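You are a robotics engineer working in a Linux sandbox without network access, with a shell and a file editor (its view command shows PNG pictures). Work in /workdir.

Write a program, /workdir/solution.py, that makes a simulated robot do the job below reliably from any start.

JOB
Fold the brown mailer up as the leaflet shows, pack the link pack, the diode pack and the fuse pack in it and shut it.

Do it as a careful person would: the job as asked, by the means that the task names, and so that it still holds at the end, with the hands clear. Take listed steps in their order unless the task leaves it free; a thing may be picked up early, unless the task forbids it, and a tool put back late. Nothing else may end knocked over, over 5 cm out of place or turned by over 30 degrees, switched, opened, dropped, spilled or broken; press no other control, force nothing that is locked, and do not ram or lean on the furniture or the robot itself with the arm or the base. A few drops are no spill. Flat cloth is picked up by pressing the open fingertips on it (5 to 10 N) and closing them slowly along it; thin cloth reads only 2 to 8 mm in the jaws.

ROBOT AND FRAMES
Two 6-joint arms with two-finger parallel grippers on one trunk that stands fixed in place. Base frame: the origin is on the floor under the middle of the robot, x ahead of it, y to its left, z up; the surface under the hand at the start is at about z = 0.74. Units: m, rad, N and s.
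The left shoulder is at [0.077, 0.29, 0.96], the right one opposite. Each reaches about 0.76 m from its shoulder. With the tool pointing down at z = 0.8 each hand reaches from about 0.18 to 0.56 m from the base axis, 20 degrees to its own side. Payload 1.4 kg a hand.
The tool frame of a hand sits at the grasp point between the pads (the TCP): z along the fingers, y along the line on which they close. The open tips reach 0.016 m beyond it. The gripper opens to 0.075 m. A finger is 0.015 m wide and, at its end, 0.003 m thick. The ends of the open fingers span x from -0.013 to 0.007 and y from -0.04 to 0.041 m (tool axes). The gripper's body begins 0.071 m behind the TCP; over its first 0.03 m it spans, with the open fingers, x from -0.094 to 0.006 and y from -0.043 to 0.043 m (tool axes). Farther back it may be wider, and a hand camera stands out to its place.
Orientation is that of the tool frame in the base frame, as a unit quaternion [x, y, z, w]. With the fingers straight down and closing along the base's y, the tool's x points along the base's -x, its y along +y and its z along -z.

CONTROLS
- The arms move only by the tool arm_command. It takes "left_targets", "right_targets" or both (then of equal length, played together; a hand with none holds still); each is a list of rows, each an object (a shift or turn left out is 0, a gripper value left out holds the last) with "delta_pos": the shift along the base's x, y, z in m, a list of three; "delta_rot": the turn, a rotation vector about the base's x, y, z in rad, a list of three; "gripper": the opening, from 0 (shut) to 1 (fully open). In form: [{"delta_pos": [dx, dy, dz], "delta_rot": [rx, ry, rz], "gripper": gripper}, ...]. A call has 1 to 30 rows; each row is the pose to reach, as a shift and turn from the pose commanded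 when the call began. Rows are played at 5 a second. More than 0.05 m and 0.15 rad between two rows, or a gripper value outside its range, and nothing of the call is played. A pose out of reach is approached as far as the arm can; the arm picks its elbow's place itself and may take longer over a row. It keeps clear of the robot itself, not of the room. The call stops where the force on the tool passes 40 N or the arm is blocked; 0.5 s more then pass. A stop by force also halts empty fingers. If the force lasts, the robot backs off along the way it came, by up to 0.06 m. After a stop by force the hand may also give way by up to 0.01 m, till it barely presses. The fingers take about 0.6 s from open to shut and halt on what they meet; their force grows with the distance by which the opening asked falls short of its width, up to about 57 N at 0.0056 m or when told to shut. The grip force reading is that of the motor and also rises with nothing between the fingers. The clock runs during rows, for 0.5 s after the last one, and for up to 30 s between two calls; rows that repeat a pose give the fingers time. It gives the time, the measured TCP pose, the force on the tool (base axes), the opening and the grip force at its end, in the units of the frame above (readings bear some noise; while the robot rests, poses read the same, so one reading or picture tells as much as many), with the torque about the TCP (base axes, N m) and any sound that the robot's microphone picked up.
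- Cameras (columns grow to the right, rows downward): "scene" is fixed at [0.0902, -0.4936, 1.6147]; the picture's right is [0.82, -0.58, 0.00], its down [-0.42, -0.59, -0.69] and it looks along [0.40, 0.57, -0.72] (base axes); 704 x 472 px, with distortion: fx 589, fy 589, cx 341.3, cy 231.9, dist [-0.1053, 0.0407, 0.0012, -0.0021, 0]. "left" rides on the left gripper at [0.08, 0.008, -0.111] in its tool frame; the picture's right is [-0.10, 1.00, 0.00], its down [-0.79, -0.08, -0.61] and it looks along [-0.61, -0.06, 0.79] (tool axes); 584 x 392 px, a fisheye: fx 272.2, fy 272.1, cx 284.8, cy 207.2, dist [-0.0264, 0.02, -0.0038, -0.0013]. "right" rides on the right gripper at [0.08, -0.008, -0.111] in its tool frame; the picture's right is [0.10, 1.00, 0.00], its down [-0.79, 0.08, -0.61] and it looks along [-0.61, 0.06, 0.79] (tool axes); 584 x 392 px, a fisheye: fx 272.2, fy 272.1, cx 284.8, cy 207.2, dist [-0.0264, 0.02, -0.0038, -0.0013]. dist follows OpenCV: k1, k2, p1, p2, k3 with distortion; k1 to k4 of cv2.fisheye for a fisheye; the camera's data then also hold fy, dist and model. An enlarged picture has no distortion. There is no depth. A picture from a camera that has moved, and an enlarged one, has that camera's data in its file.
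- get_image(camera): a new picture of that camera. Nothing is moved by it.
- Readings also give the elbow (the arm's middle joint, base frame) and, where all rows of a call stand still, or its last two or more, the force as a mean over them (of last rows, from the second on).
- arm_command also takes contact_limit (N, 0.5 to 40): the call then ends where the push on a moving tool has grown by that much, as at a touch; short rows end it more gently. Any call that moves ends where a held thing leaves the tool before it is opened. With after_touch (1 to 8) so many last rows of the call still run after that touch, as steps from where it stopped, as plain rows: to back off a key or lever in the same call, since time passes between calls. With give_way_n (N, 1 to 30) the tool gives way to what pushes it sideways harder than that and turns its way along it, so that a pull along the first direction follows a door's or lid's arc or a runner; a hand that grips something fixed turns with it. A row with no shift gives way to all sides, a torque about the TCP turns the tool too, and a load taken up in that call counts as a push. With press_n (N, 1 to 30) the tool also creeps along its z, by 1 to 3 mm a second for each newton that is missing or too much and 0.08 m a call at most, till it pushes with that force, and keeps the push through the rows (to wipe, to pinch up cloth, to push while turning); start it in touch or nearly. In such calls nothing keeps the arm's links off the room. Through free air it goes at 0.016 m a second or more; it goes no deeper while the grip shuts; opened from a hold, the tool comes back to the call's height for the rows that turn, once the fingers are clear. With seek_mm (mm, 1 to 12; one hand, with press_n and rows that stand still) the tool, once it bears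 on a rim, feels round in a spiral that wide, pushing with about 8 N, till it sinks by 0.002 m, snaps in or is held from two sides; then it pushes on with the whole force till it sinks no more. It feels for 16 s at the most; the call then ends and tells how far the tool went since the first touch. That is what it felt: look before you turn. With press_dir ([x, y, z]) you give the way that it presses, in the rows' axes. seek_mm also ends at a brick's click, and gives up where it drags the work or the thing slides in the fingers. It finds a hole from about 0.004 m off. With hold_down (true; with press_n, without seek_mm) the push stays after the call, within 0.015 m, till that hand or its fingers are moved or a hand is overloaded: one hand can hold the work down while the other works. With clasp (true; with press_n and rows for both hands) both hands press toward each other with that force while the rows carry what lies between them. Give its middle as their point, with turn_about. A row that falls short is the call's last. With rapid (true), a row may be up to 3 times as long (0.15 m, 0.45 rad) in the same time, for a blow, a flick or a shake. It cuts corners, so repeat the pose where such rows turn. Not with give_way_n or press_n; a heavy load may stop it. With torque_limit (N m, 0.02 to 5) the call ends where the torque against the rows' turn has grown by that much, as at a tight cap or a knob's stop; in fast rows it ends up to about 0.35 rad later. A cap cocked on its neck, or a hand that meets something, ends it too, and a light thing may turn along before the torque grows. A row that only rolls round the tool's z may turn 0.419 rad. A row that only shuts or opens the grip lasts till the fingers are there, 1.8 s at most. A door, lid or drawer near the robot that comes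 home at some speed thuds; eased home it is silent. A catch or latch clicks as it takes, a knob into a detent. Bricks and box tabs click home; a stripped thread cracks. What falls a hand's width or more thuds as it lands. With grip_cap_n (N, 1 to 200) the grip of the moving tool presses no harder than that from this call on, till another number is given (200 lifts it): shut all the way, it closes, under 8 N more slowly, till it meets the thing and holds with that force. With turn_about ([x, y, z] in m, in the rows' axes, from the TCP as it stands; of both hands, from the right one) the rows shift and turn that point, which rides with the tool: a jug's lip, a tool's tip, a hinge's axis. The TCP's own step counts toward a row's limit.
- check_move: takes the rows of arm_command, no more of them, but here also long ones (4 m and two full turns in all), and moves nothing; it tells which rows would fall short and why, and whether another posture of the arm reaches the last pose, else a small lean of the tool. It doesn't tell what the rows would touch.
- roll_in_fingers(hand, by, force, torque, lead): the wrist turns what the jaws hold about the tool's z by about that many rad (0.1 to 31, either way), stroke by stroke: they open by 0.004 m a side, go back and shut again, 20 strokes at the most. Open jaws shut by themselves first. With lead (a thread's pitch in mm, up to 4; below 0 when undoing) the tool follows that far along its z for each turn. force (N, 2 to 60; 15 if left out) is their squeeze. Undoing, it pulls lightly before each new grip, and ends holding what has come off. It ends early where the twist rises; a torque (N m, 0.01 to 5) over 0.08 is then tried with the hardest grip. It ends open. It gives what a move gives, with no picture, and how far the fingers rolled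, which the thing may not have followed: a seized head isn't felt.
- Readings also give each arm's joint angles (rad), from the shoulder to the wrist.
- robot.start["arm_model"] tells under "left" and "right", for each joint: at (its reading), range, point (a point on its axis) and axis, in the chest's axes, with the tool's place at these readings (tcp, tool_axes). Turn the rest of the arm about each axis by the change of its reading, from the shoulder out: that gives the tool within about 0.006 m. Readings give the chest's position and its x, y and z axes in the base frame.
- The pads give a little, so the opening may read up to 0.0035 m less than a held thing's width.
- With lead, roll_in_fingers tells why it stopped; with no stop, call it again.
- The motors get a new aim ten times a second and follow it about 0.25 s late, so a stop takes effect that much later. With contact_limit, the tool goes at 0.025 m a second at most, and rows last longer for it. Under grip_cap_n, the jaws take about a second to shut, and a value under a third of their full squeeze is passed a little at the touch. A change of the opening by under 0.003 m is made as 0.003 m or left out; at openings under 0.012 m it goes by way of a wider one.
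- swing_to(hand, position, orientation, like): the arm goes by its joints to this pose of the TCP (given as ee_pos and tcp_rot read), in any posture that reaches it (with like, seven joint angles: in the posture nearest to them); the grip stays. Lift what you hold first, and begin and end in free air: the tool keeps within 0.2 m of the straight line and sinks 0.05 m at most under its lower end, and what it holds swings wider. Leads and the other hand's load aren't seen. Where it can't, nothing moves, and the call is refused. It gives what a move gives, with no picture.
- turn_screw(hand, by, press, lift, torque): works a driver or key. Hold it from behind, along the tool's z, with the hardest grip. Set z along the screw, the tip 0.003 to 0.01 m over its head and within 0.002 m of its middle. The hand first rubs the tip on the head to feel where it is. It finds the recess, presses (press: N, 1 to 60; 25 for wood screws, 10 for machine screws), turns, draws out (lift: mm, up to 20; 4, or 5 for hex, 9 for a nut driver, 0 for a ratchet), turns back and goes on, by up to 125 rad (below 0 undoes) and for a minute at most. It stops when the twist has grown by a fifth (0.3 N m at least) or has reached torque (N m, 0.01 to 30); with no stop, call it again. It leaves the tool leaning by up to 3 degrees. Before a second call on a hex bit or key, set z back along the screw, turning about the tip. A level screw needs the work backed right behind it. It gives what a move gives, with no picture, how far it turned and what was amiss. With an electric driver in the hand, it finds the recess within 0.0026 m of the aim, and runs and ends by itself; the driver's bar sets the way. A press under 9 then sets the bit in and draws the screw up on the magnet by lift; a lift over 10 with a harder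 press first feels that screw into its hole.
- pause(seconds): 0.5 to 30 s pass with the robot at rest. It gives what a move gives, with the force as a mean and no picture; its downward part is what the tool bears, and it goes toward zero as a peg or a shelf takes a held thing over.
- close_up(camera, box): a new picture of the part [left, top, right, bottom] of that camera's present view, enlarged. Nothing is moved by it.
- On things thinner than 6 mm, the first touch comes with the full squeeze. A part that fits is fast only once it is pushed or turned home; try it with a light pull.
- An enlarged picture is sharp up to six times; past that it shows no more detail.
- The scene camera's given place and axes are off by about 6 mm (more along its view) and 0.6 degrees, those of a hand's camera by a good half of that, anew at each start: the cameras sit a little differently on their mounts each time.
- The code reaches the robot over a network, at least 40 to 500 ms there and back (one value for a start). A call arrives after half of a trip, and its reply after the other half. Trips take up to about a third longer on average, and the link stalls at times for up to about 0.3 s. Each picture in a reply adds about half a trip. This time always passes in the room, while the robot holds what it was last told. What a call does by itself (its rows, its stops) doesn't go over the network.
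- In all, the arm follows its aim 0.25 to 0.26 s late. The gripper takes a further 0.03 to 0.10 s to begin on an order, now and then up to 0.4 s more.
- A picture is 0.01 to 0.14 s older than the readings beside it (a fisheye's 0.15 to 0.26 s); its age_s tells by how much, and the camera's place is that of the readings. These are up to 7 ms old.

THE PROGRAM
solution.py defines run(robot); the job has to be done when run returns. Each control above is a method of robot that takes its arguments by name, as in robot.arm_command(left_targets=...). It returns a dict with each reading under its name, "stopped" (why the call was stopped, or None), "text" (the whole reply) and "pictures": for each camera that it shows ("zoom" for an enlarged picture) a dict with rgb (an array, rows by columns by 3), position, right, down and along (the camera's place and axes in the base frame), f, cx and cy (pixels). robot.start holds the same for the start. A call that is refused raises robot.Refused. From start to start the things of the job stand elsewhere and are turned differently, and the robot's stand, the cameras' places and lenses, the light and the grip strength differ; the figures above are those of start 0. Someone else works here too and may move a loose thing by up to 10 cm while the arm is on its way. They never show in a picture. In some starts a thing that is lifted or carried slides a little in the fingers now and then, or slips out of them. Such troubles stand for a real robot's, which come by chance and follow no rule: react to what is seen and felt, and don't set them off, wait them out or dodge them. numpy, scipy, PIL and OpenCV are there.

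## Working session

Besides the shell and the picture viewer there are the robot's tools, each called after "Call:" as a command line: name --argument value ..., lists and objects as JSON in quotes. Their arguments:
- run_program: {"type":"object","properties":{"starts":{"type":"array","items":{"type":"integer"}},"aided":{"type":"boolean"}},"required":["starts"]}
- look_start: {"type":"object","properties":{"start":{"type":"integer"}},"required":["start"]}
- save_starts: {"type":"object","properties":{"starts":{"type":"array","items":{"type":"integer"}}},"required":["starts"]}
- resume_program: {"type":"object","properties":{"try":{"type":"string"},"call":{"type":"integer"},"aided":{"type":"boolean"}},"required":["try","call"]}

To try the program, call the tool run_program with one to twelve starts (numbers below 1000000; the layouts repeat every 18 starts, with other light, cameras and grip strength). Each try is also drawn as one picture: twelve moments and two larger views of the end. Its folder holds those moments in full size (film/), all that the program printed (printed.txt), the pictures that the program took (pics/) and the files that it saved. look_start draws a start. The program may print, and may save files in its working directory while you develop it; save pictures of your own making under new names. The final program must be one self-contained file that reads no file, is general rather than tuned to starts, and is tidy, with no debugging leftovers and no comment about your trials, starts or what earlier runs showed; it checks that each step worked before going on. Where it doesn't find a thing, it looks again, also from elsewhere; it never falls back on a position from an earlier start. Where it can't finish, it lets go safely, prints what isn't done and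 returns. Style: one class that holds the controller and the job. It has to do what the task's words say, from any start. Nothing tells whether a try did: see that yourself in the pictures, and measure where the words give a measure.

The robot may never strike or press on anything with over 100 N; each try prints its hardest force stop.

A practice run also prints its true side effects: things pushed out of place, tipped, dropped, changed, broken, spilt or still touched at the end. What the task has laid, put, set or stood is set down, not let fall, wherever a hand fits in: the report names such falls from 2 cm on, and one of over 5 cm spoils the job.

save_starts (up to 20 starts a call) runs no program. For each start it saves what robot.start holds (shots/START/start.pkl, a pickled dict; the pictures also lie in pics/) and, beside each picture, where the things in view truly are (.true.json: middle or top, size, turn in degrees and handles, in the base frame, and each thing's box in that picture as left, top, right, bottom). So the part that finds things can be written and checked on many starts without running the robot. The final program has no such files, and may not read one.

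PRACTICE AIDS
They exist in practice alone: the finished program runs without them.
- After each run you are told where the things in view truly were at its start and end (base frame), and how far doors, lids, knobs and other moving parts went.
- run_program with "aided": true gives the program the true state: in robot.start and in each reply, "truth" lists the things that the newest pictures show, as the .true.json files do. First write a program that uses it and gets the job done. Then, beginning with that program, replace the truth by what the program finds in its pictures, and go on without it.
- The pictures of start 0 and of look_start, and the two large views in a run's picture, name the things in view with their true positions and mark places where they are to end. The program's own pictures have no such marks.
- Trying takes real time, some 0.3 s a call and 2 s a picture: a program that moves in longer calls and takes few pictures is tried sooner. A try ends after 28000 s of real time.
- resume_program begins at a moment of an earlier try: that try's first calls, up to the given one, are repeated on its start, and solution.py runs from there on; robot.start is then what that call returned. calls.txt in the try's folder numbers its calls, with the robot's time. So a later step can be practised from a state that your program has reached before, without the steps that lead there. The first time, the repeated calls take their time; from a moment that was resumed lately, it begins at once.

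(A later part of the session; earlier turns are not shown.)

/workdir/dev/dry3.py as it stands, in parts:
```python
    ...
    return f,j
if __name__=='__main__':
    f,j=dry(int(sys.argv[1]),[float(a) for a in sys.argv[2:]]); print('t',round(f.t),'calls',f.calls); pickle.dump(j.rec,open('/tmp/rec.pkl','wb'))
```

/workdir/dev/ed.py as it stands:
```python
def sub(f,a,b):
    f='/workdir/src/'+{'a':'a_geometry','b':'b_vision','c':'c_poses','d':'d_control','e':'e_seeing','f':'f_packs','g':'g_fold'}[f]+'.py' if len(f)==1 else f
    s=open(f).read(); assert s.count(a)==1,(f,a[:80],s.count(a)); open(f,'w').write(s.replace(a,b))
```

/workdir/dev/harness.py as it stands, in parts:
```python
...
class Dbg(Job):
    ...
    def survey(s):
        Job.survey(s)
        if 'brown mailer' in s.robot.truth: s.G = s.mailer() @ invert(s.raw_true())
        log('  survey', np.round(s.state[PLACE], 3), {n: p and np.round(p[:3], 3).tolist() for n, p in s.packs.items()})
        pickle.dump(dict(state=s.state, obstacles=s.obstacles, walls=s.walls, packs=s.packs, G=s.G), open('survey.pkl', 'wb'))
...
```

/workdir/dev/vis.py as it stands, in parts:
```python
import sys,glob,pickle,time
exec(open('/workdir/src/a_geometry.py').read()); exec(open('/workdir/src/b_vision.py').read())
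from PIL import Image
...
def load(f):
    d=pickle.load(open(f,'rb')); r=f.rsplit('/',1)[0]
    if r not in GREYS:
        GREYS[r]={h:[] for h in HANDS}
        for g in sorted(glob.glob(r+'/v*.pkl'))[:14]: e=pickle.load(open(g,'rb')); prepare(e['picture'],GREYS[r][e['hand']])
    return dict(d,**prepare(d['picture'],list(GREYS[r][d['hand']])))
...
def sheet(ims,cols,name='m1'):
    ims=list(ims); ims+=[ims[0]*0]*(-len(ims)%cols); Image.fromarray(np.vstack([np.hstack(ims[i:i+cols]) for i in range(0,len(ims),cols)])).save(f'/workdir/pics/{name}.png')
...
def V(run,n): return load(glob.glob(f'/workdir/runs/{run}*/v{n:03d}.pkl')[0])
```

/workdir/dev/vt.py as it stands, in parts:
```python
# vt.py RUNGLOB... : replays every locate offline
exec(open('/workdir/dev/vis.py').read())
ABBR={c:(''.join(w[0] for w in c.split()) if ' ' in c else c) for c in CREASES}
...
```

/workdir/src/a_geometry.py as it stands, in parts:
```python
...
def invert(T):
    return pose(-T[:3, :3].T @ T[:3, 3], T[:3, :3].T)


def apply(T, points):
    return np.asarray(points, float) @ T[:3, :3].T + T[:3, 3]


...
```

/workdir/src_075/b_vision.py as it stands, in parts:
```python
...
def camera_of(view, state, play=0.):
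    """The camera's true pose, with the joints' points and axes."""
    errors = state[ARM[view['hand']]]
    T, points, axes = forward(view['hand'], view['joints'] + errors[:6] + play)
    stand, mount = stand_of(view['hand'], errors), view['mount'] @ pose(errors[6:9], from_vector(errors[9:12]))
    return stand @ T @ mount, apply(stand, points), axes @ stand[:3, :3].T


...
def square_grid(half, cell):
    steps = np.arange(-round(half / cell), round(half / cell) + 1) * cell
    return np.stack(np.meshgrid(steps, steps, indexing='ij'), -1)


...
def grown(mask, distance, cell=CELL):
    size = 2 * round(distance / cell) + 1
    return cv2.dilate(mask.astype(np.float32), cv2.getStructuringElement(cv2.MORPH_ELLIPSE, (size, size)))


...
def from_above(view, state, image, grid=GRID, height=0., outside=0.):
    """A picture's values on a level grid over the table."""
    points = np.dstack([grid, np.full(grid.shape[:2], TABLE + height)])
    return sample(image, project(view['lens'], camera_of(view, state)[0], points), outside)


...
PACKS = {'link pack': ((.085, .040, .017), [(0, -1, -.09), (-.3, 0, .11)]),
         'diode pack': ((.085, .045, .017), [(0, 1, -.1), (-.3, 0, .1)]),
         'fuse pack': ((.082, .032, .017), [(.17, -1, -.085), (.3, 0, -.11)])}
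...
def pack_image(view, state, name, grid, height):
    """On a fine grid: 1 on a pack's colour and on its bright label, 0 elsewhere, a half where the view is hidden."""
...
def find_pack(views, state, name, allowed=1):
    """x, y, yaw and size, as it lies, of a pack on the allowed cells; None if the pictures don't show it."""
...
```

```bash
cd /workdir; sed -n '/^def shadow/,$p' src/b_vision.py; python3 - <<'E'
exec(open('dev/vis.py').read())
vs=[V('076_start24',n) for n in (15,19,21,23)]
for v in vs:
    print(v['n'],v['hand'],v['truth']['fuse pack']['centre'])
sheet([v['picture']['rgb'] for v in vs],2)
E
```

```text
def shadow(eye, pack, height=0.):
    """The outline that a pack covers, seen from the eye, on a level plane."""
    *place, size = pack
    outline, above = placed([footprint(size)], *place)[0], eye[2] - TABLE
    faces = [eye[:2] + (outline - eye[:2]) * (above - height) / (above - z) for z in (0, size[2])]
    return cv2.convexHull(np.vstack(faces).astype(np.float32))[:, 0]


def find_obstacles(views, state, packs):
    """The cells, the blank and the packs aside, whose colour is not that of the table round the blank."""
    blank = grown(drawn(placed(BLANK, *state[PLACE])), .012)
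    around, tints, behind = grown(blank, .04) > blank, [], []
    for view in views:
        behind.append(grown(drawn([shadow(camera_of(view, state)[0][:3, 3], pack) for pack in packs]), .008) > 0)
        unseen = behind[-1] | (from_above(view, state, view['hidden'], outside=1.) > 0)
        tint = np.ma.array([from_above(view, state, channel) for channel in view['tint']], mask=[unseen] * 2)
        tints.append(tint - np.ma.median(tint[:, around], 1)[:, None, None])
    warm, green = np.ma.median(np.ma.array(tints), 0)
    unlike = np.ma.hypot(warm, 1.5 * green).filled(~np.any(behind, 0))
    return (cv2.medianBlur(unlike.astype(np.float32), 3) > .065) & (blank == 0)


# Each pack's size, and two lines that bound its tint (red over blue, green over both, one).
PACKS = {'link pack': ((.085, .040, .017), [(0, -1, -.09), (-.3, 0, .11)]),
         'diode pack': ((.085, .045, .017), [(0, 1, -.1), (-.3, 0, .1)]),
         'fuse pack': ((.082, .032, .017), [(.17, -1, -.085), (.3, 0, -.11)])}


def pack_colour(view, name):
    """How surely each pixel has a pack's colour."""
    margins = [warm * view['tint'][0] + green * view['tint'][1] + one for warm, green, one in PACKS[name][1]]
    return np.clip(.5 + np.minimum(*margins) / .04, 0, 1)


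def pack_image(view, state, name, grid, height):
    """On a fine grid: 1 on a pack's colour and on its bright label, 0 elsewhere, a half where the view is hidden."""
    colour, light, hidden = (from_above(view, state, image, grid, height, outside) for image, outside in
                             ((pack_colour(view, name), 0), (view['light'], 0), (view['hidden'], 1)))
    cell = grid[1, 0, 0] - grid[0, 0, 0]
    label = (light > 1.25 * np.median(light[hidden < 1] if hidden.min() < 1 else 0)) * grown(colour, .015, cell)
    filled = cv2.morphologyEx(np.maximum(colour, label).astype(np.float32), cv2.MORPH_CLOSE, np.ones((5, 5)))
    return np.maximum(filled, .5 * hidden)


def ringed(shape, cell):
    """A shape's mean less that of a band round it, as a filter."""
    shape = np.pad(shape, round(.012 / cell))
    band = grown(shape, .012, cell) - grown(shape, .004, cell)
    return shape / shape.sum() - band / band.sum()


def match_pack(views, state, name, near, size):
    """Score, x, y and yaw of the best match of a pack's silhouette about a point."""
    cell, best = .0015, (-np.inf,)
    grid = square_grid(.09, cell) + near
    seen = [(pack_image(view, state, name, grid, size[2] / 2), camera_of(view, state)[0][:3, 3]) for view in views]
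    within_reach = np.linalg.norm(grid - near, axis=2) < .03
    for yaw in range(-90, 90, 3):
        score = sum(covered(image, ringed(stamp([shadow(eye, (*near, yaw, size), size[2] / 2) - near], cell), cell))
                    for image, eye in seen) / len(seen)
        best = max(best, (score[within_reach].max(), *grid[peak(score * within_reach)], yaw))
    return best


def find_pack(views, state, name, allowed=1):
    """x, y, yaw and size, as it lies, of a pack on the allowed cells; None if the pictures don't show it."""
    size, weights, colours = PACKS[name][0], [], []
    for view in views:
        ray = camera_of(view, state)[0][:3, 3] - np.dstack([GRID, np.full(GRID.shape[:2], TABLE)])
        nearness = (unit(ray)[..., 2] > .3) * unit(ray)[..., 2] / (ray ** 2).sum(2)
        weights.append(nearness * cv2.blur(from_above(view, state, 1 - view['hidden']), (21, 21)) ** 4)
        colours.append(from_above(view, state, pack_colour(view, name), height=size[2] / 2))
    weights = np.array(weights)
    votes = (weights * colours).sum(0) / (weights.sum(0) + 1)
    scores = allowed * np.max([covered(votes, ringed(stamp(placed([footprint(size)], 0, 0, yaw)), CELL))
                               for yaw in range(0, 180, 15)], 0)
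    matches = []
    for _ in range(3):
        cell = peak(scores)
        nearest = [views[i] for i in np.argsort(-weights[:, cell[0], cell[1]])[:3]
                   if weights[i][cell] >= .4 * weights[:, cell[0], cell[1]].max()]
        matches.append((*match_pack(nearest, state, name, GRID[cell], size), size))
        scores = scores * (np.linalg.norm(GRID - GRID[cell], axis=2) > .06)
    score, *found = max(matches)
    return found if score > .5 else None


def prepare(picture, greys):
    """Each pixel's tint against the grey table, whether it is brown (above zero) and whether a black gripper hides it.

    greys gathers the table's tint in all of that camera's pictures, since the mailer may fill a single one.
    """
    colours = cv2.GaussianBlur(picture['rgb'].astype(np.float32), (0, 0), .7)
    red, green, blue = np.log(colours + 8).transpose(2, 0, 1)
    light, tint = colours.mean(2), np.array([red - blue, green - (red + blue) / 2])
    dark = light < .42 * np.percentile(light, 75)
    greys.append(np.median(tint[:, ~dark & (tint[0] <= np.median(tint[0, ~dark]))], 1))
    tint -= np.percentile(greys, 30, axis=0)[:, None, None]
    black = (light < .27 * np.percentile(light, 75)) & (cv2.blur(tint[0], (3, 3)) < .3) & (np.abs(tint[1]) < .15)
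    black = cv2.morphologyEx(black.astype(np.uint8), cv2.MORPH_OPEN, np.ones((4, 4)))
    orange = (cv2.blur(tint[0], (3, 3)) > .85).astype(np.uint8)
    hidden, foreign = (cv2.dilate(mask, np.ones((7, 7))).astype(np.float32) for mask in (black, black | orange))
    return dict(light=light, tint=tint, brown=tint[0] - .2, hidden=hidden, foreign=foreign,
                lens={key: picture[key] for key in ('f', 'fy', 'cx', 'cy', 'dist')})


15 left [0.551, 0.445, 0.748]
19 left [0.551, 0.445, 0.748]
21 left [0.551, 0.445, 0.748]
23 left [0.551, 0.445, 0.748]
```

View /workdir/pics/m1.png

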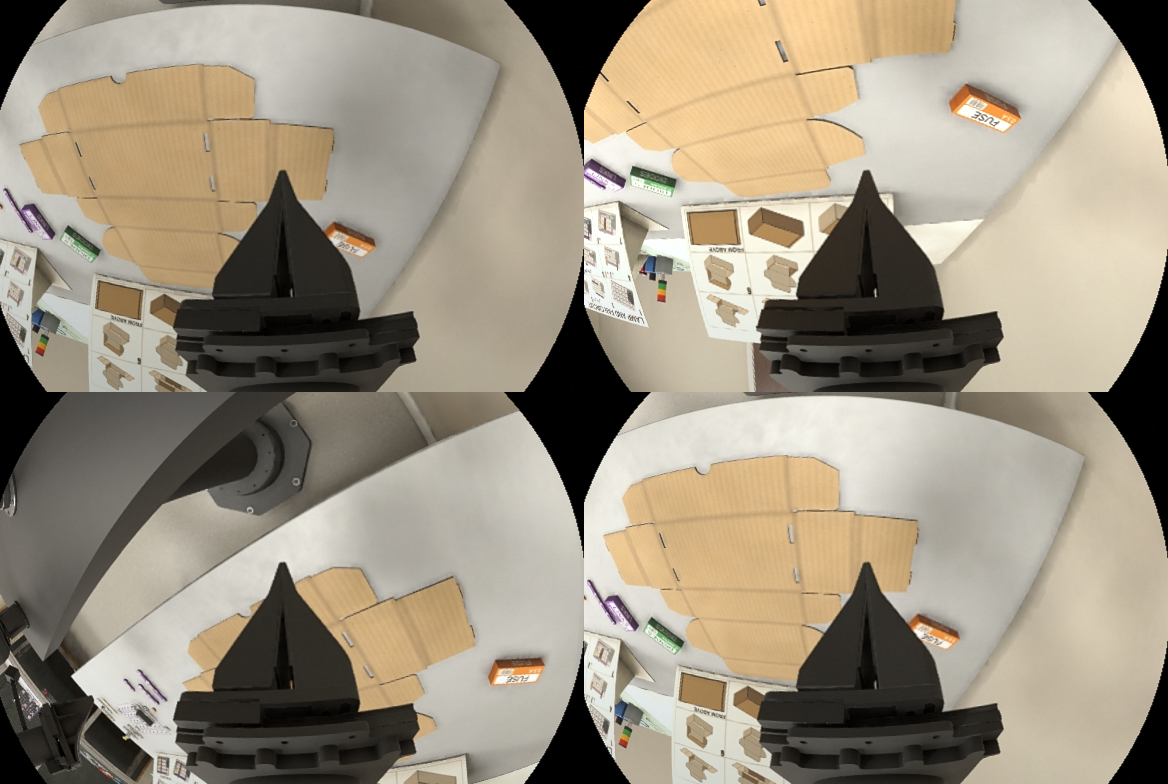

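```bash
cd /workdir; cat > dev/pk.py <<'E'
"""pack detection check over all saved views of runs: pk.py prefix..."""
exec(open('/workdir/dev/vis.py').read())
src=open('/workdir/src/b_vision.py').read(); a=src.index('def find_pack'); b=src.index('def prepare')
exec(src[a:b].replace('return found if score > .5 else None','return score, found'))
def check(views,state,G,tr):
    out={}
    for n in PACKS:
        s,f=find_pack(views,state,n); t=tr.get(n)
        if not t: continue
        p=apply(G,t['centre']); out[n]=(s,np.hypot(*(np.array(f[:2])-p[:2])),(f[2]-t['yaw']+90)%180-90)
    return out
if __name__=='__main__':
  for pre in sys.argv[1:]:
    for r in sorted(glob.glob(f'/workdir/runs/{pre}*')):
        try: S=pickle.load(open(r+'/survey.pkl','rb'))
        except Exception: continue
        vs=[load(f) for f in sorted(glob.glob(r+'/v*.pkl'))[:14]]
        o=check(vs,S['state'],S['G'],vs[-1]['truth'])
        print(r.split('/')[-1],' '.join(f'{n[:4]} {s:.2f} {1000*d:.0f}mm {a:.0f}°' for n,(s,d,a) in o.items()),flush=True)
E
python3 dev/pk.py 076; python3 - <<'E'
exec(open('/workdir/dev/pk.py').read().split("if __name__")[0])
ims=[]
for n in (19,21):
    v=V('076_start24',n); print(check([v],v['state'],v['G'],v['truth']))
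    p=apply(v['G'],v['truth']['fuse pack']['centre'])
    grid=square_grid(.09,.0015)+p[:2]
    rgb=np.dstack([from_above(v,v['state'],v['picture']['rgb'][...,c].astype(np.float32),grid,.008) for c in range(3)])
    ims+=[rgb.astype(np.uint8),np.dstack([255*pack_image(v,v['state'],'fuse pack',grid,.008)]*3).astype(np.uint8),np.dstack([np.clip(128+128*from_above(v,v['state'],v['tint'][0],grid,.008),0,255)]*3).astype(np.uint8)]
sheet([cv2.resize(i,None,fx=2.5,fy=2.5) for i in ims],3)
E
```

```text
076_start18 link 0.83 1mm -1° diod 0.94 2mm 0° fuse 0.76 2mm -2°
076_start20 link 0.79 4mm -1° diod 0.80 3mm -3° fuse 0.70 2mm 2°
076_start22 link 0.91 1mm -1° diod 0.76 1mm -2° fuse 0.66 0mm 2°
076_start24 link 0.87 2mm -3° diod 0.63 2mm 1° fuse 0.47 2mm -1°
076_start25 link 0.79 2mm 1° diod 0.71 3mm 4° fuse 0.82 2mm 4°
076_start26 link 0.82 1mm 2° diod 0.79 5mm -1° fuse 0.88 5mm 2°
076_start31 link 0.80 2mm 0° diod 0.86 2mm -1° fuse 0.84 5mm -1°
076_start35 link 0.87 2mm -1° diod 0.76 3mm -2° fuse 0.78 2mm 1°
{'link pack': (np.float32(0.4620866), np.float64(0.00805891849789831), 66.0), 'diode pack': (np.float32(0.6079508), np.float64(0.0023786506775040814), 1.0), 'fuse pack': (np.float32(0.33244157), np.float64(0.0027288745554058576), -1.0)}
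{'link pack': (np.float32(0.39752492), np.float64(0.20023287165223047), -6.0), 'diode pack': (np.float32(1.0037227e-18), np.float64(0.764115869071201), -35.0), 'fuse pack': (np.float32(0.46922508), np.float64(0.0016240010709156873), -1.0)}
```

View /workdir/pics/m1.png

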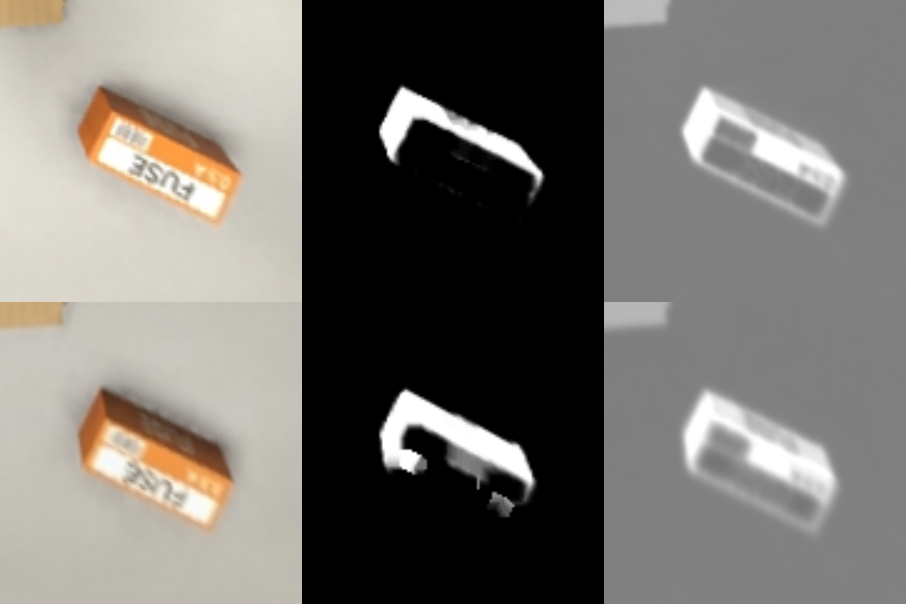

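```bash
cd /workdir; python3 - <<'E'
import sys; sys.path.insert(0,'dev')
from ed import sub
sub('b',"[(.17, -1, -.085), (.3, 0, -.11)]","[(.22, -1, -.113), (.3, 0, -.11)]")
sub('b',"""    label = (light > 1.25 * np.median(light[hidden < 1] if hidden.min() < 1 else 0)) * grown(colour, .015, cell)
""","""    table = np.median(light[hidden < 1] if hidden.min() < 1 else 0)
    label = (light > min(1.25 * table, (table + 255) / 2)) * grown(colour, .015, cell)
""")
E
(python3 dev/pk.py 076 075 > /tmp/pk1.txt &  python3 dev/pk.py 071 065 064 > /tmp/pk2.txt; wait); cat /tmp/pk1.txt /tmp/pk2.txt
```

```text
076_start18 link 0.83 1mm -1° diod 0.94 2mm 0° fuse 0.75 2mm -2°
076_start20 link 0.79 4mm -1° diod 0.80 3mm -3° fuse 0.70 2mm 5°
076_start22 link 0.91 1mm -1° diod 0.76 1mm -2° fuse 0.66 0mm 2°
076_start24 link 0.87 2mm -3° diod 0.72 2mm 1° fuse 0.53 2mm -1°
076_start25 link 0.79 2mm 1° diod 0.71 3mm 4° fuse 0.81 2mm 4°
076_start26 link 0.83 1mm 2° diod 0.79 5mm -1° fuse 0.88 5mm 2°
076_start31 link 0.80 2mm 0° diod 0.86 2mm -1° fuse 0.83 5mm -1°
076_start35 link 0.87 2mm -1° diod 0.76 3mm -2° fuse 0.77 2mm 1°
075_start1 link 0.84 2mm 3° diod 0.85 1mm 0° fuse 0.82 4mm 5°
075_start11 link 0.81 1mm -1° diod 0.85 2mm -1° fuse 0.73 3mm 2°
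075_start13 link 0.83 3mm 0° diod 0.91 3mm -1° fuse 0.82 6mm -1°
075_start16 link 0.84 1mm 1° diod 0.74 2mm -1° fuse 0.85 6mm 5°
075_start6 link 0.92 2mm -3° diod 0.85 2mm 1° fuse 0.71 2mm -1°
075_start7 link 0.77 2mm 1° diod 0.71 2mm 4° fuse 0.77 2mm 4°
071_start0 link 0.82 3mm -1° diod 0.91 1mm 0° fuse 0.72 2mm 1°
071_start10 link 0.87 1mm -1° diod 0.69 2mm 0° fuse 0.74 4mm 4°
071_start12 link 0.87 3mm -2° diod 0.83 1mm 2° fuse 0.80 3mm 2°
071_start3 link 0.89 2mm 1° diod 0.78 1mm -1° fuse 0.73 2mm 2°
071_start5 link 0.87 2mm -3° diod 0.95 4mm 0° fuse 0.81 1mm 0°
065_start0 link 0.82 3mm -1° diod 0.89 1mm 0° fuse 0.72 2mm -2°
065_start10 link 0.86 1mm -1° diod 0.70 2mm 0° fuse 0.74 4mm 1°
065_start12 link 0.88 2mm -2° diod 0.84 1mm 2° fuse 0.79 3mm 2°
065_start14 link 0.80 1mm -1° diod 0.84 2mm 2° fuse 0.75 2mm 1°
065_start3 link 0.90 2mm 1° diod 0.79 1mm -1° fuse 0.72 2mm 2°
065_start5 link 0.87 2mm -3° diod 0.95 4mm 0° fuse 0.80 1mm 0°
064_start0 link 0.83 2mm -1° diod 0.90 1mm 0° fuse 0.73 2mm 1°
064_start10 link 0.85 1mm -1° diod 0.69 2mm 0° fuse 0.74 5mm 1°
064_start12 link 0.88 3mm -2° diod 0.84 1mm 2° fuse 0.78 3mm 2°
064_start3 link 0.89 2mm 1° diod 0.79 1mm -1° fuse 0.74 0mm -1°
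064_start5 link 0.89 2mm 0° diod 0.96 2mm 0° fuse 0.81 2mm 0°
```

```bash
cd /workdir; python3 - <<'E'
exec(open('/workdir/dev/pk.py').read().split("if __name__")[0])
ims=[]
S=pickle.load(open('runs/076_start24/survey.pkl','rb'))
for n in (1,3,5,13,19,21):
    v=V('076_start24',n); st=S['state']; print(n,check([v],st,S['G'],v['truth']).get('fuse pack'))
    p=apply(S['G'],[.551,.445,.748])
    grid=square_grid(.09,.0015)+p[:2]
    rgb=np.dstack([from_above(v,st,v['picture']['rgb'][...,c].astype(np.float32),grid,.008) for c in range(3)])
    ims+=[rgb.astype(np.uint8),np.dstack([255*pack_image(v,st,'fuse pack',grid,.008)]*3).astype(np.uint8)]
    if n==19:
        for ij in ((66,70),(70,80),(76,66),(60,45),(50,60)): print(rgb[ij].round(),[round(float(from_above(v,st,t,grid,.008)[ij]),2) for t in v['tint']])
sheet([cv2.resize(i,None,fx=2,fy=2) for i in ims],4)
E
```

```text
1 (np.float32(0.5126016), np.float64(0.004243523741398739), -4.0)
3 (np.float32(0.52092505), np.float64(0.002066455717345143), -4.0)
5 (np.float32(0.5019347), np.float64(0.005178488596013431), 2.0)
13 (np.float32(0.57872486), np.float64(0.00023354189092597344), -1.0)
19 (np.float32(0.5304781), np.float64(0.0027288745554058576), -1.0)
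[240. 159.  83.] [0.85, 0.08]
[241. 175. 103.] [0.69, 0.07]
[255. 255. 238.] [0.05, 0.01]
[255. 255. 255.] [-0.06, -0.02]
[141.  94.  63.] [0.67, -0.02]
21 (np.float32(0.55450374), np.float64(0.0011982965237303047), -1.0)
```

View /workdir/pics/m1.png

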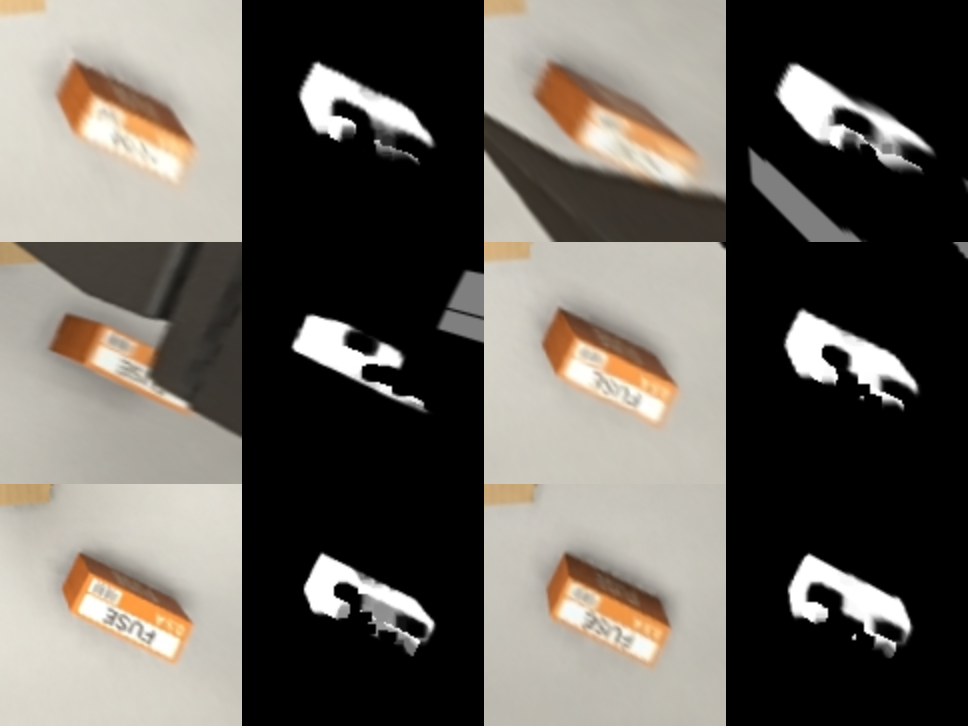

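```bash
cd /workdir; grep -n "'light'" src/*.py | cut -c1-120; python3 - <<'E'
import sys; sys.path.insert(0,'dev')
from ed import sub
sub('b',"dict(light=light, tint","dict(light=colours.max(2), tint")
sub('b',"* grown(colour, .015, cell)","* grown(colour, .02, cell)")
sub('b',"np.ones((5, 5)))\n    return np.maximum(filled","np.ones((7, 7)))\n    return np.maximum(filled")
E
cat > dev/pk2.py <<'E'
"""single-view pack checks (hover, in tray)"""
exec(open('/workdir/dev/pk.py').read().split("if __name__")[0])
for pre in sys.argv[1:]:
  for r in sorted(glob.glob(f'/workdir/runs/{pre}*')):
    out=[]
    for f in sorted(glob.glob(r+'/v*.pkl'))[14:]:
        d=pickle.load(open(f,'rb'))
        if not (d['step'].startswith('pack') or d['step']=='make room'): continue
        v=load(f); cam=camera_of(v,v['state'])[0]
        for n in PACKS:
            t=v['truth'].get(n)
            if not t or t['centre'][2]>.76: continue
            p=apply(v['G'],t['centre']); q=apply(invert(cam),p)
            if np.linalg.norm(q)<.27 and q[2]/np.linalg.norm(q)>.8 and q[1]/q[2]<.0:
                s,fd=find_pack([v],v['state'],n); out.append(f"{n[0]}{v['n']}:{s:.2f}/{1000*np.hypot(*(np.array(fd[:2])-p[:2])):.0f}/{(fd[2]-t['yaw']+90)%180-90:.0f}")
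    print(r.split('/')[-1],' '.join(out),flush=True)
E
(python3 dev/pk.py 076 075 > /tmp/pk1.txt &  python3 dev/pk2.py 075 076 > /tmp/pk2.txt; wait); cat /tmp/pk1.txt /tmp/pk2.txt
```

```text
src/b_vision.py:304:                             ((pack_colour(view, name), 0), (view['light'], 0), (view['hidden'], 1))
076_start18 link 0.85 1mm -1° diod 0.96 2mm 0° fuse 0.88 2mm -2°
076_start20 link 0.84 4mm -1° diod 0.80 3mm -3° fuse 0.86 2mm 5°
076_start22 link 0.94 1mm -1° diod 0.85 1mm -2° fuse 0.68 0mm 2°
076_start24 link 0.90 2mm -3° diod 0.79 2mm 1° fuse 0.75 2mm -1°
076_start25 link 0.84 2mm 1° diod 0.79 3mm 4° fuse 0.90 2mm 4°
076_start26 link 0.90 1mm -1° diod 0.86 5mm -1° fuse 0.92 5mm 2°
076_start31 link 0.87 2mm 0° diod 0.90 2mm -1° fuse 0.91 5mm -1°
076_start35 link 0.93 2mm -1° diod 0.85 3mm -2° fuse 0.89 1mm 1°
075_start1 link 0.89 2mm 3° diod 0.90 1mm 0° fuse 0.89 5mm 5°
075_start11 link 0.85 1mm -1° diod 0.90 2mm -1° fuse 0.86 2mm -1°
075_start13 link 0.87 3mm 0° diod 0.92 3mm -1° fuse 0.89 6mm -1°
075_start16 link 0.89 1mm 1° diod 0.78 2mm -1° fuse 0.87 6mm 5°
075_start6 link 0.94 2mm -3° diod 0.90 2mm 1° fuse 0.84 2mm -1°
075_start7 link 0.85 2mm 1° diod 0.77 2mm 4° fuse 0.84 3mm 4°
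075_start1 f15:0.87/4/-1 f16:0.89/5/2 l17:0.96/3/3 d17:0.90/3/0 l18:0.99/3/0 d18:0.91/1/0 l51:0.82/1/0 d51:0.76/7/0 l52:0.88/1/0 d52:0.92/3/0 l53:0.94/3/0 l54:0.95/2/-3 l55:0.93/3/0 l56:0.95/5/-3 l57:0.84/2/0 d57:0.92/3/3 l59:0.66/2/0 d61:0.72/3/0 l63:0.67/3/0 d63:0.94/5/2 f65:0.88/4/-2 d67:0.88/8/-1 f67:0.91/7/2
075_start11 l15:0.94/3/-1 d15:0.89/3/-1 d16:0.93/4/-1 l43:0.86/2/-1 l45:0.83/6/-1 d47:0.84/3/-1 l49:0.93/4/1 d49:0.66/9/8 f51:0.94/5/-1 f52:0.96/5/-1 f53:0.95/3/-1 d55:0.74/16/5 f55:0.69/7/-3
075_start13 d15:0.90/4/-1 d16:0.89/6/-1
075_start16 f15:0.94/4/-1 f16:0.93/4/-2 d17:0.91/2/-1 d18:0.89/1/-1 l41:0.84/2/1 l42:0.92/1/0 l43:0.92/1/0 d43:0.88/3/-4 l45:0.86/7/2 d47:0.79/2/-1 l49:0.71/5/0 d49:0.75/5/2 f51:0.92/7/-2 d53:0.72/6/-1 f53:0.83/6/4
075_start6 l15:0.91/2/0 l16:0.68/2/0 l17:0.64/2/0 l18:0.77/3/0 d18:0.96/4/1 d19:0.89/3/-2 l21:0.85/2/6 d21:0.91/2/0 d22:0.93/2/0 d23:0.91/2/0 d24:0.89/2/-3 d25:0.93/2/0 d26:0.89/1/-3 l56:0.69/3/3 l58:0.94/4/1 d60:0.91/3/0 l62:0.94/5/0 f64:0.98/6/-1 d66:0.72/15/-9 f66:0.84/6/0
075_start7 l15:0.93/3/1 l16:0.86/3/-2 d17:0.89/5/1 d18:0.90/3/3 d19:0.88/5/0 d20:0.84/4/3
076_start18 d15:0.90/0/-3 d16:0.89/5/1
076_start20 d15:0.85/1/3 d16:0.89/4/0 l17:0.93/4/2 l18:0.79/5/-1
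076_start22 l15:0.74/2/-1 l16:0.77/2/-1 f17:0.88/1/-1 f18:0.82/2/0
076_start24 l56:0.93/3/0 l57:0.67/6/6 d58:0.94/5/-1 d59:0.84/3/-4 d60:0.79/2/-4
076_start25 l15:0.85/2/1 l16:0.78/2/-2 d17:0.84/6/1 l18:0.80/2/-1
076_start26 l15:0.89/1/-1 l16:0.90/2/-2 f17:0.88/5/-1 f18:0.91/7/-2 l69:0.88/0/1 l71:0.92/4/1 d73:0.87/3/2 l75:0.94/4/0 d75:0.74/4/2 f77:0.90/5/-2 f78:0.75/5/-5 f79:0.92/3/1 d81:0.81/17/1 f81:0.96/5/0
076_start31 d15:0.91/4/-1 d16:0.90/2/-1
076_start35 
```

```bash
cd /workdir; python3 dev/lg.py 076_start25 1 5 | cut -c1-170 | grep -v "SLACK\|pinch_up [LR].*g7[0-9]" | head -70; cat runs/076_start25/printed.txt
```

```text
== 1 make room call 21 t 25
site [0.38 0.09 0.  ]
slide link pack [  0.486  -0.141 -18.   ] right [ 0.008 -0.032]
22 hover R(487,146,87)e(1,5,-0)g0.0f[0,0,2] box(-0,0)-0
pack link pack [  0.486  -0.142 -18.   ] true (array([ 0.488, -0.141,  0.748]), 161.0, 0, '(-17,-311,8)')
24 drag R(485,146,15)e(-1,4,-2)g0.0f[0,-1,6]
25 drag R(491,174,15)e(-3,-0,-2)g0.0f[7,-3,1] [link(494,-169,748)161,0]
26 drag R(494,179,16)e(-2,-0,-1)g0.0f[-7,1,1] [link(496,-175,748)161,0]
27 drag R(493,181,15)e(-2,2,-2)g0.0f[6,-1,0]
28 drag R(496,180,76)e(3,-0,1)g0.0f[0,-1,-3]
pack link pack [  0.495  -0.174 -21.   ] true (array([ 0.496, -0.175,  0.748]), 161.0, 0, '(-17,-346,8)')
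slide diode pack [ 0.694 -0.065 -6.   ] right [-0.096 -0.112]
31 hover R(671,78,89)e(1,4,2)g0.0f[1,-1,3]
pack diode pack [ 0.687 -0.066 -9.   ] true (array([ 0.692, -0.063,  0.748]), 170.0, 0, '(200,-285,8)')
33 drag R(661,74,18)e(-1,0,1)g0.0f[2,0,7]
34 drag R(551,190,3)e(-15,4,-14)g0.0f[6,-2,-2] [diod(681,-95,762)166,90]
35 drag R(551,190,1)e(-29,8,-16)g0.0f[-12,3,10]
36 drag R(553,189,1)e(-41,11,-16)g0.0f[-16,4,16]
37 drag R(557,190,63)e(4,0,2)g0.0f[0,0,-3]
pack diode pack None true (array([ 0.681, -0.094,  0.762]), 166.0, 90, '(182,-312,22)')
40 search L(-4,243,147)e(-4,3,-3)g0.0f[-6,-1,-1]
slide diode pack [  0.694  -0.114 -36.   ] right [-0.016 -0.072]
43 hover R(695,119,87)e(1,4,0)g0.0f[2,-1,3]
pack diode pack [ 0.715 -0.068 -9.   ] true (array([ 0.681, -0.094,  0.762]), 166.0, 90, '(182,-312,22)')
pack diode pack [ 0.715 -0.068 -9.   ] true (array([ 0.681, -0.094,  0.762]), 166.0, 90, '(182,-312,22)')
slide diode pack [ 0.715 -0.068 -9.   ] right [-0.12  -0.112]
46 hover R(690,78,79)e(-1,2,-8)g0.0f[13,-4,-1]
pack diode pack [ 0.715 -0.079 -6.   ] true (array([ 0.681, -0.094,  0.762]), 166.0, 90, '(182,-312,22)')
48 drag R(698,77,34)e(6,-11,17)g0.0f[-10,1,7]
49 drag R(588,193,38)e(15,-7,21)g0.0f[7,-3,3] [link(490,-177,748)158,0] [diod(568,-211,762)164,90]
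50 drag R(581,196,37)e(18,1,20)g0.0f[6,-1,2] [link(485,-176,748)157,0] [diod(562,-214,762)163,90]
51 drag R(577,193,34)e(17,5,17)g0.0f[7,0,2] [diod(559,-214,762)163,90]
52 drag R(581,195,98)e(4,2,4)g0.0f[-1,-1,-4] [link(482,-175,748)157,0]
pack diode pack [ 0.621 -0.201  0.   ] true (array([ 0.559, -0.213,  0.762]), 163.0, 90, '(35,-398,22)')
== 2 bring the blank call 54 t 96
55 bring L(393,295,70)e(-2,0,-3)g0.0f[-6,1,1] R(461,-33,75)e(-0,-0,2)g0.0f[-7,6,0]
LOC v23 [ 0.429  0.165 14.148] 0.1s 0.99 off(-1,-1)0.0
58 drag L(392,295,1)e(-3,0,-2)g0.0f[-2,0,15] R(456,-32,-1)e(-4,2,-4)g0.0f[3,0,13] box(-1,-1)0
59 drag L(381,229,3)e(1,4,-0)g0.0f[4,2,4] R(380,40,2)e(0,-5,-1)g0.0f[6,-6,4] box(-49,-49)-11
60 drag L(379,224,3)e(3,3,-0)g0.0f[5,2,4] R(375,46,2)e(-0,-6,-1)g0.0f[6,-7,5] box(-53,-53)-11
61 drag L(379,224,3)e(6,2,0)g0.0f[4,0,4] R(374,46,1)e(-1,-6,-2)g0.0f[4,-6,6]
62 drag L(384,224,68)e(5,0,5)g0.0f[0,0,-3] R(377,44,62)e(2,-3,1)g0.0f[0,0,-2]
LOC v25 [0.389 0.1   2.755] 0.2s 0.90 off(1,0)0.4
66 bring L(380,235,70)e(-2,-0,-3)g0.0f[-6,1,0] R(394,35,72)e(-1,0,-1)g0.0f[-7,6,0] box(1,0)0
LOC v27 [0.39  0.101 2.808] 0.2s 0.95 off(-0,-0)0.4
69 drag L(378,235,2)e(-4,0,-1)g0.0f[0,0,13] R(392,36,-0)e(-3,2,-3)g0.0f[3,0,13] box(-0,-0)0
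70 drag L(378,233,2)e(-2,8,-1)g0.0f[4,4,10] R(388,39,2)e(8,-6,-1)g0.0f[8,-4,4] box(-1,-2)-1
71 drag L(377,226,2)e(-1,9,-1)g0.0f[4,4,7] R(374,47,2)e(4,-5,-1)g0.0f[7,-4,5] box(-8,-9)-3
72 drag L(377,226,2)e(0,10,-1)g0.0f[5,4,6] R(373,48,1)e(1,-4,-2)g0.0f[-2,1,9] box(-9,-9)-3
73 drag L(381,229,66)e(5,3,4)g0.0f[-1,0,-3] R(373,43,59)e(-0,-5,-1)g0.0f[1,1,-2]
LOC v29 [0.381 0.091 0.195] 0.2s 0.90 off(1,0)-0.0
== 3 lift the left flap call 76 t 125
81 pinch_up L(-12,211,1)e(-1,6,-1)g65f[2,2,22] box(-0,6)-0
82 pinch_up L(-10,210,6)e(1,5,0)g63f[1,4,11] li=7
83 pinch_up L(-12,198,24)e(-1,5,-3)g58f[-1,6,18] li=50
LOC v31 [0.379 0.094 0.101] 0.3s 0.97 off(3,0)0.1 li=21/17
== 4 lift the right flap call 86 t 145
91 pinch_up R(-14,212,-1)e(-2,5,-3)g63f[-1,2,17] box(1,-3)0
92 pinch_up R(-13,211,3)e(-1,4,-3)g63f[-1,6,19] ri=7
93 pinch_up R(-14,198,23)e(-2,2,-5)g61f[-4,7,19] ri=49
LOC v32 [0.378 0.09  0.664] 4.4s 0.80 off(2,1)-0.5 li=21/18 ri=20/20
== 5 lift the front wall call 96 t 166
TEXT 101 row 4 (right hand):  at 40 N (the reading
101 pinch_up R(-89,64,0)e(0,0,0)g63f[-1,1,4] box(1,0)-1 STOP stopped in row 4 (right hand): the force on the tool passed its
RECOVER stopped in row 4 (right hand): the force on the tool passed its limit at 40 N (the readings are from after the stop); the commanded pose is now the measured one
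102 withdraw L(-63,217,243)e(-0,-1,4)g25f[0,-2,-4] box(7,1)0
103 withdraw R(-93,76,100)e(0,0,0)g63f[-1,-1,-3] box(9,1)0
LOC v33 [0.385 0.09  0.387] 8.7s 0.89 off(2,1)0.8 lt=-0/7! li=21/10! ri=20/15
111 pinch_up R(-92,67,-2)e(-2,2,-3)g63f[-6,1,21] box(1,1)1
112 pinch_up R(-91,65,3)e(-1,0,-3)g63f[-7,2,21] front=8
Setback: stopped in row 4 (right hand): the force on the tool passed its limit at 40 N (the readings are from after the stop); the commanded pose is now the measured one
Setback: the grip missed the card
Stopped: the mailer was not recognised. Not done: fold the right back ear, fold the right front ear, fold the left back ear, fold the left front ear, roll in the left side, roll in the right side, pack the link pack, pack the diode pack, pack the fuse pack, fold the tuck flap, fold the right wing, fold the left wing, shut the lid
END fold the right back ear 179 394  box(229,149)22 tilt28 
```

```bash
cd /workdir; python3 - <<'E'
exec(open('dev/vis.py').read())
vs=[V('076_start25',n) for n in (17,18)]
S=pickle.load(open('runs/076_start25/survey.pkl','rb'))
im=Image.open(glob.glob('runs/076_start25/pics/*scene*.png')[0]).convert('RGB').resize((584,392))
ob=(np.dstack([S['obstacles'],S['walls'],S['obstacles']*0])*255).astype(np.uint8)[::-1,::-1]
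sheet([v['picture']['rgb'] for v in vs]+[np.array(im),cv2.resize(ob,(584,392))],2)
for k,t in vs[0]['truth'].items():
    if 'moves' not in t and 'mailer' not in k: print(k,t.get('centre'),t.get('size'),t.get('yaw'))
E
python3 dev/lg.py 075_start7 1 1 | cut -c1-150
```

```text
link pack [0.496, -0.176, 0.748] [0.085, 0.04, 0.017] 161.0
inside None [0.162, 0.086] -76.0
diode pack [0.692, -0.064, 0.748] [0.085, 0.045, 0.017] 170.0
fuse pack [0.656, 0.393, 0.748] [0.082, 0.032, 0.017] -175.0
four-stud strip [0.43, -0.2, 0.745] [0.098, 0.014, 0.01] -3.0
three-stud strip [0.45, -0.25, 0.745] [0.07, 0.014, 0.01] 1.0
five-stud strip [0.6, -0.215, 0.745] [0.126, 0.014, 0.01] 2.0
orange riser [0.59, -0.29, 0.745] [0.014, 0.014, 0.01] -95.0
two-stud strip [0.41, -0.305, 0.745] [0.042, 0.014, 0.01] -5.0
== 1 make room call 21 t 35
site [0.38 0.09 0.  ]
slide link pack [  0.486  -0.141 -18.   ] right [ 0.008 -0.032]
22 hover R(488,144,87)e(2,3,-0)g0.0f[-1,0,3] box(-0,-0)0
pack link pack [  0.485  -0.142 -18.   ] true (array([ 0.488, -0.142,  0.748]), 161.0, 0, '(-17,-311,8)')
24 drag R(483,145,16)e(-1,3,-1)g0.0f[3,-2,7]
25 drag R(491,173,16)e(-1,-1,-1)g0.0f[6,-3,0] [link(496,-169,748)161,0]
26 drag R(491,175,17)e(-1,-3,-0)g0.0f[8,-4,-1]
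27 drag R(491,176,16)e(-1,-4,-1)g0.0f[7,-3,1]
28 drag R(494,174,76)e(2,-2,-1)g0.0f[1,0,-3]
pack link pack [  0.494  -0.168 -21.   ] true (array([ 0.496, -0.171,  0.748]), 161.0, 0, '(-16,-341,8)')
slide diode pack [ 0.693 -0.065 -6.   ] right [-0.08  -0.112]
31 hover R(668,77,87)e(-0,3,-0)g0.0f[1,0,2]
pack diode pack [ 0.687 -0.064 -9.   ] true (array([ 0.692, -0.063,  0.748]), 170.0, 0, '(200,-285,8)')
33 drag R(660,73,19)e(-3,1,2)g0.0f[0,0,7]
34 drag R(585,180,20)e(2,-4,3)g0.0f[6,-3,1] [diod(617,-169,748)170,0]
35 drag R(579,185,20)e(2,-4,3)g0.0f[7,-3,1] [diod(613,-174,748)171,0]
36 drag R(580,186,21)e(2,-3,4)g0.0f[2,-1,2]
37 drag R(584,183,83)e(4,-2,3)g0.0f[-1,1,-4]
pack diode pack [ 0.611 -0.174 -6.   ] true (array([ 0.613, -0.173,  0.748]), 171.0, 0, '(97,-372,8)')
slide diode pack [ 0.611 -0.174 -6.   ] right [-0.008 -0.008]
40 hover R(612,181,89)e(2,7,2)g0.0f[0,0,3]
pack diode pack [ 0.609 -0.174 -9.   ] true (array([ 0.613, -0.173,  0.748]), 171.0, 0, '(97,-372,8)')
42 drag R(605,176,17)e(-3,2,-0)g0.0f[-1,1,7]
43 drag R(600,180,18)e(-1,-2,1)g0.0f[8,-3,2] [diod(607,-179,748)171,0]
44 drag R(598,182,17)e(0,-4,0)g0.0f[9,-3,1]
45 drag R(597,183,18)e(-0,-5,1)g0.0f[9,-4,1]
46 drag R(599,181,77)e(2,-2,-1)g0.0f[1,0,-4]
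pack diode pack [ 0.602 -0.181 -6.   ] true (array([ 0.605, -0.18 ,  0.748]), 171.0, 0, '(88,-377,8)')
```

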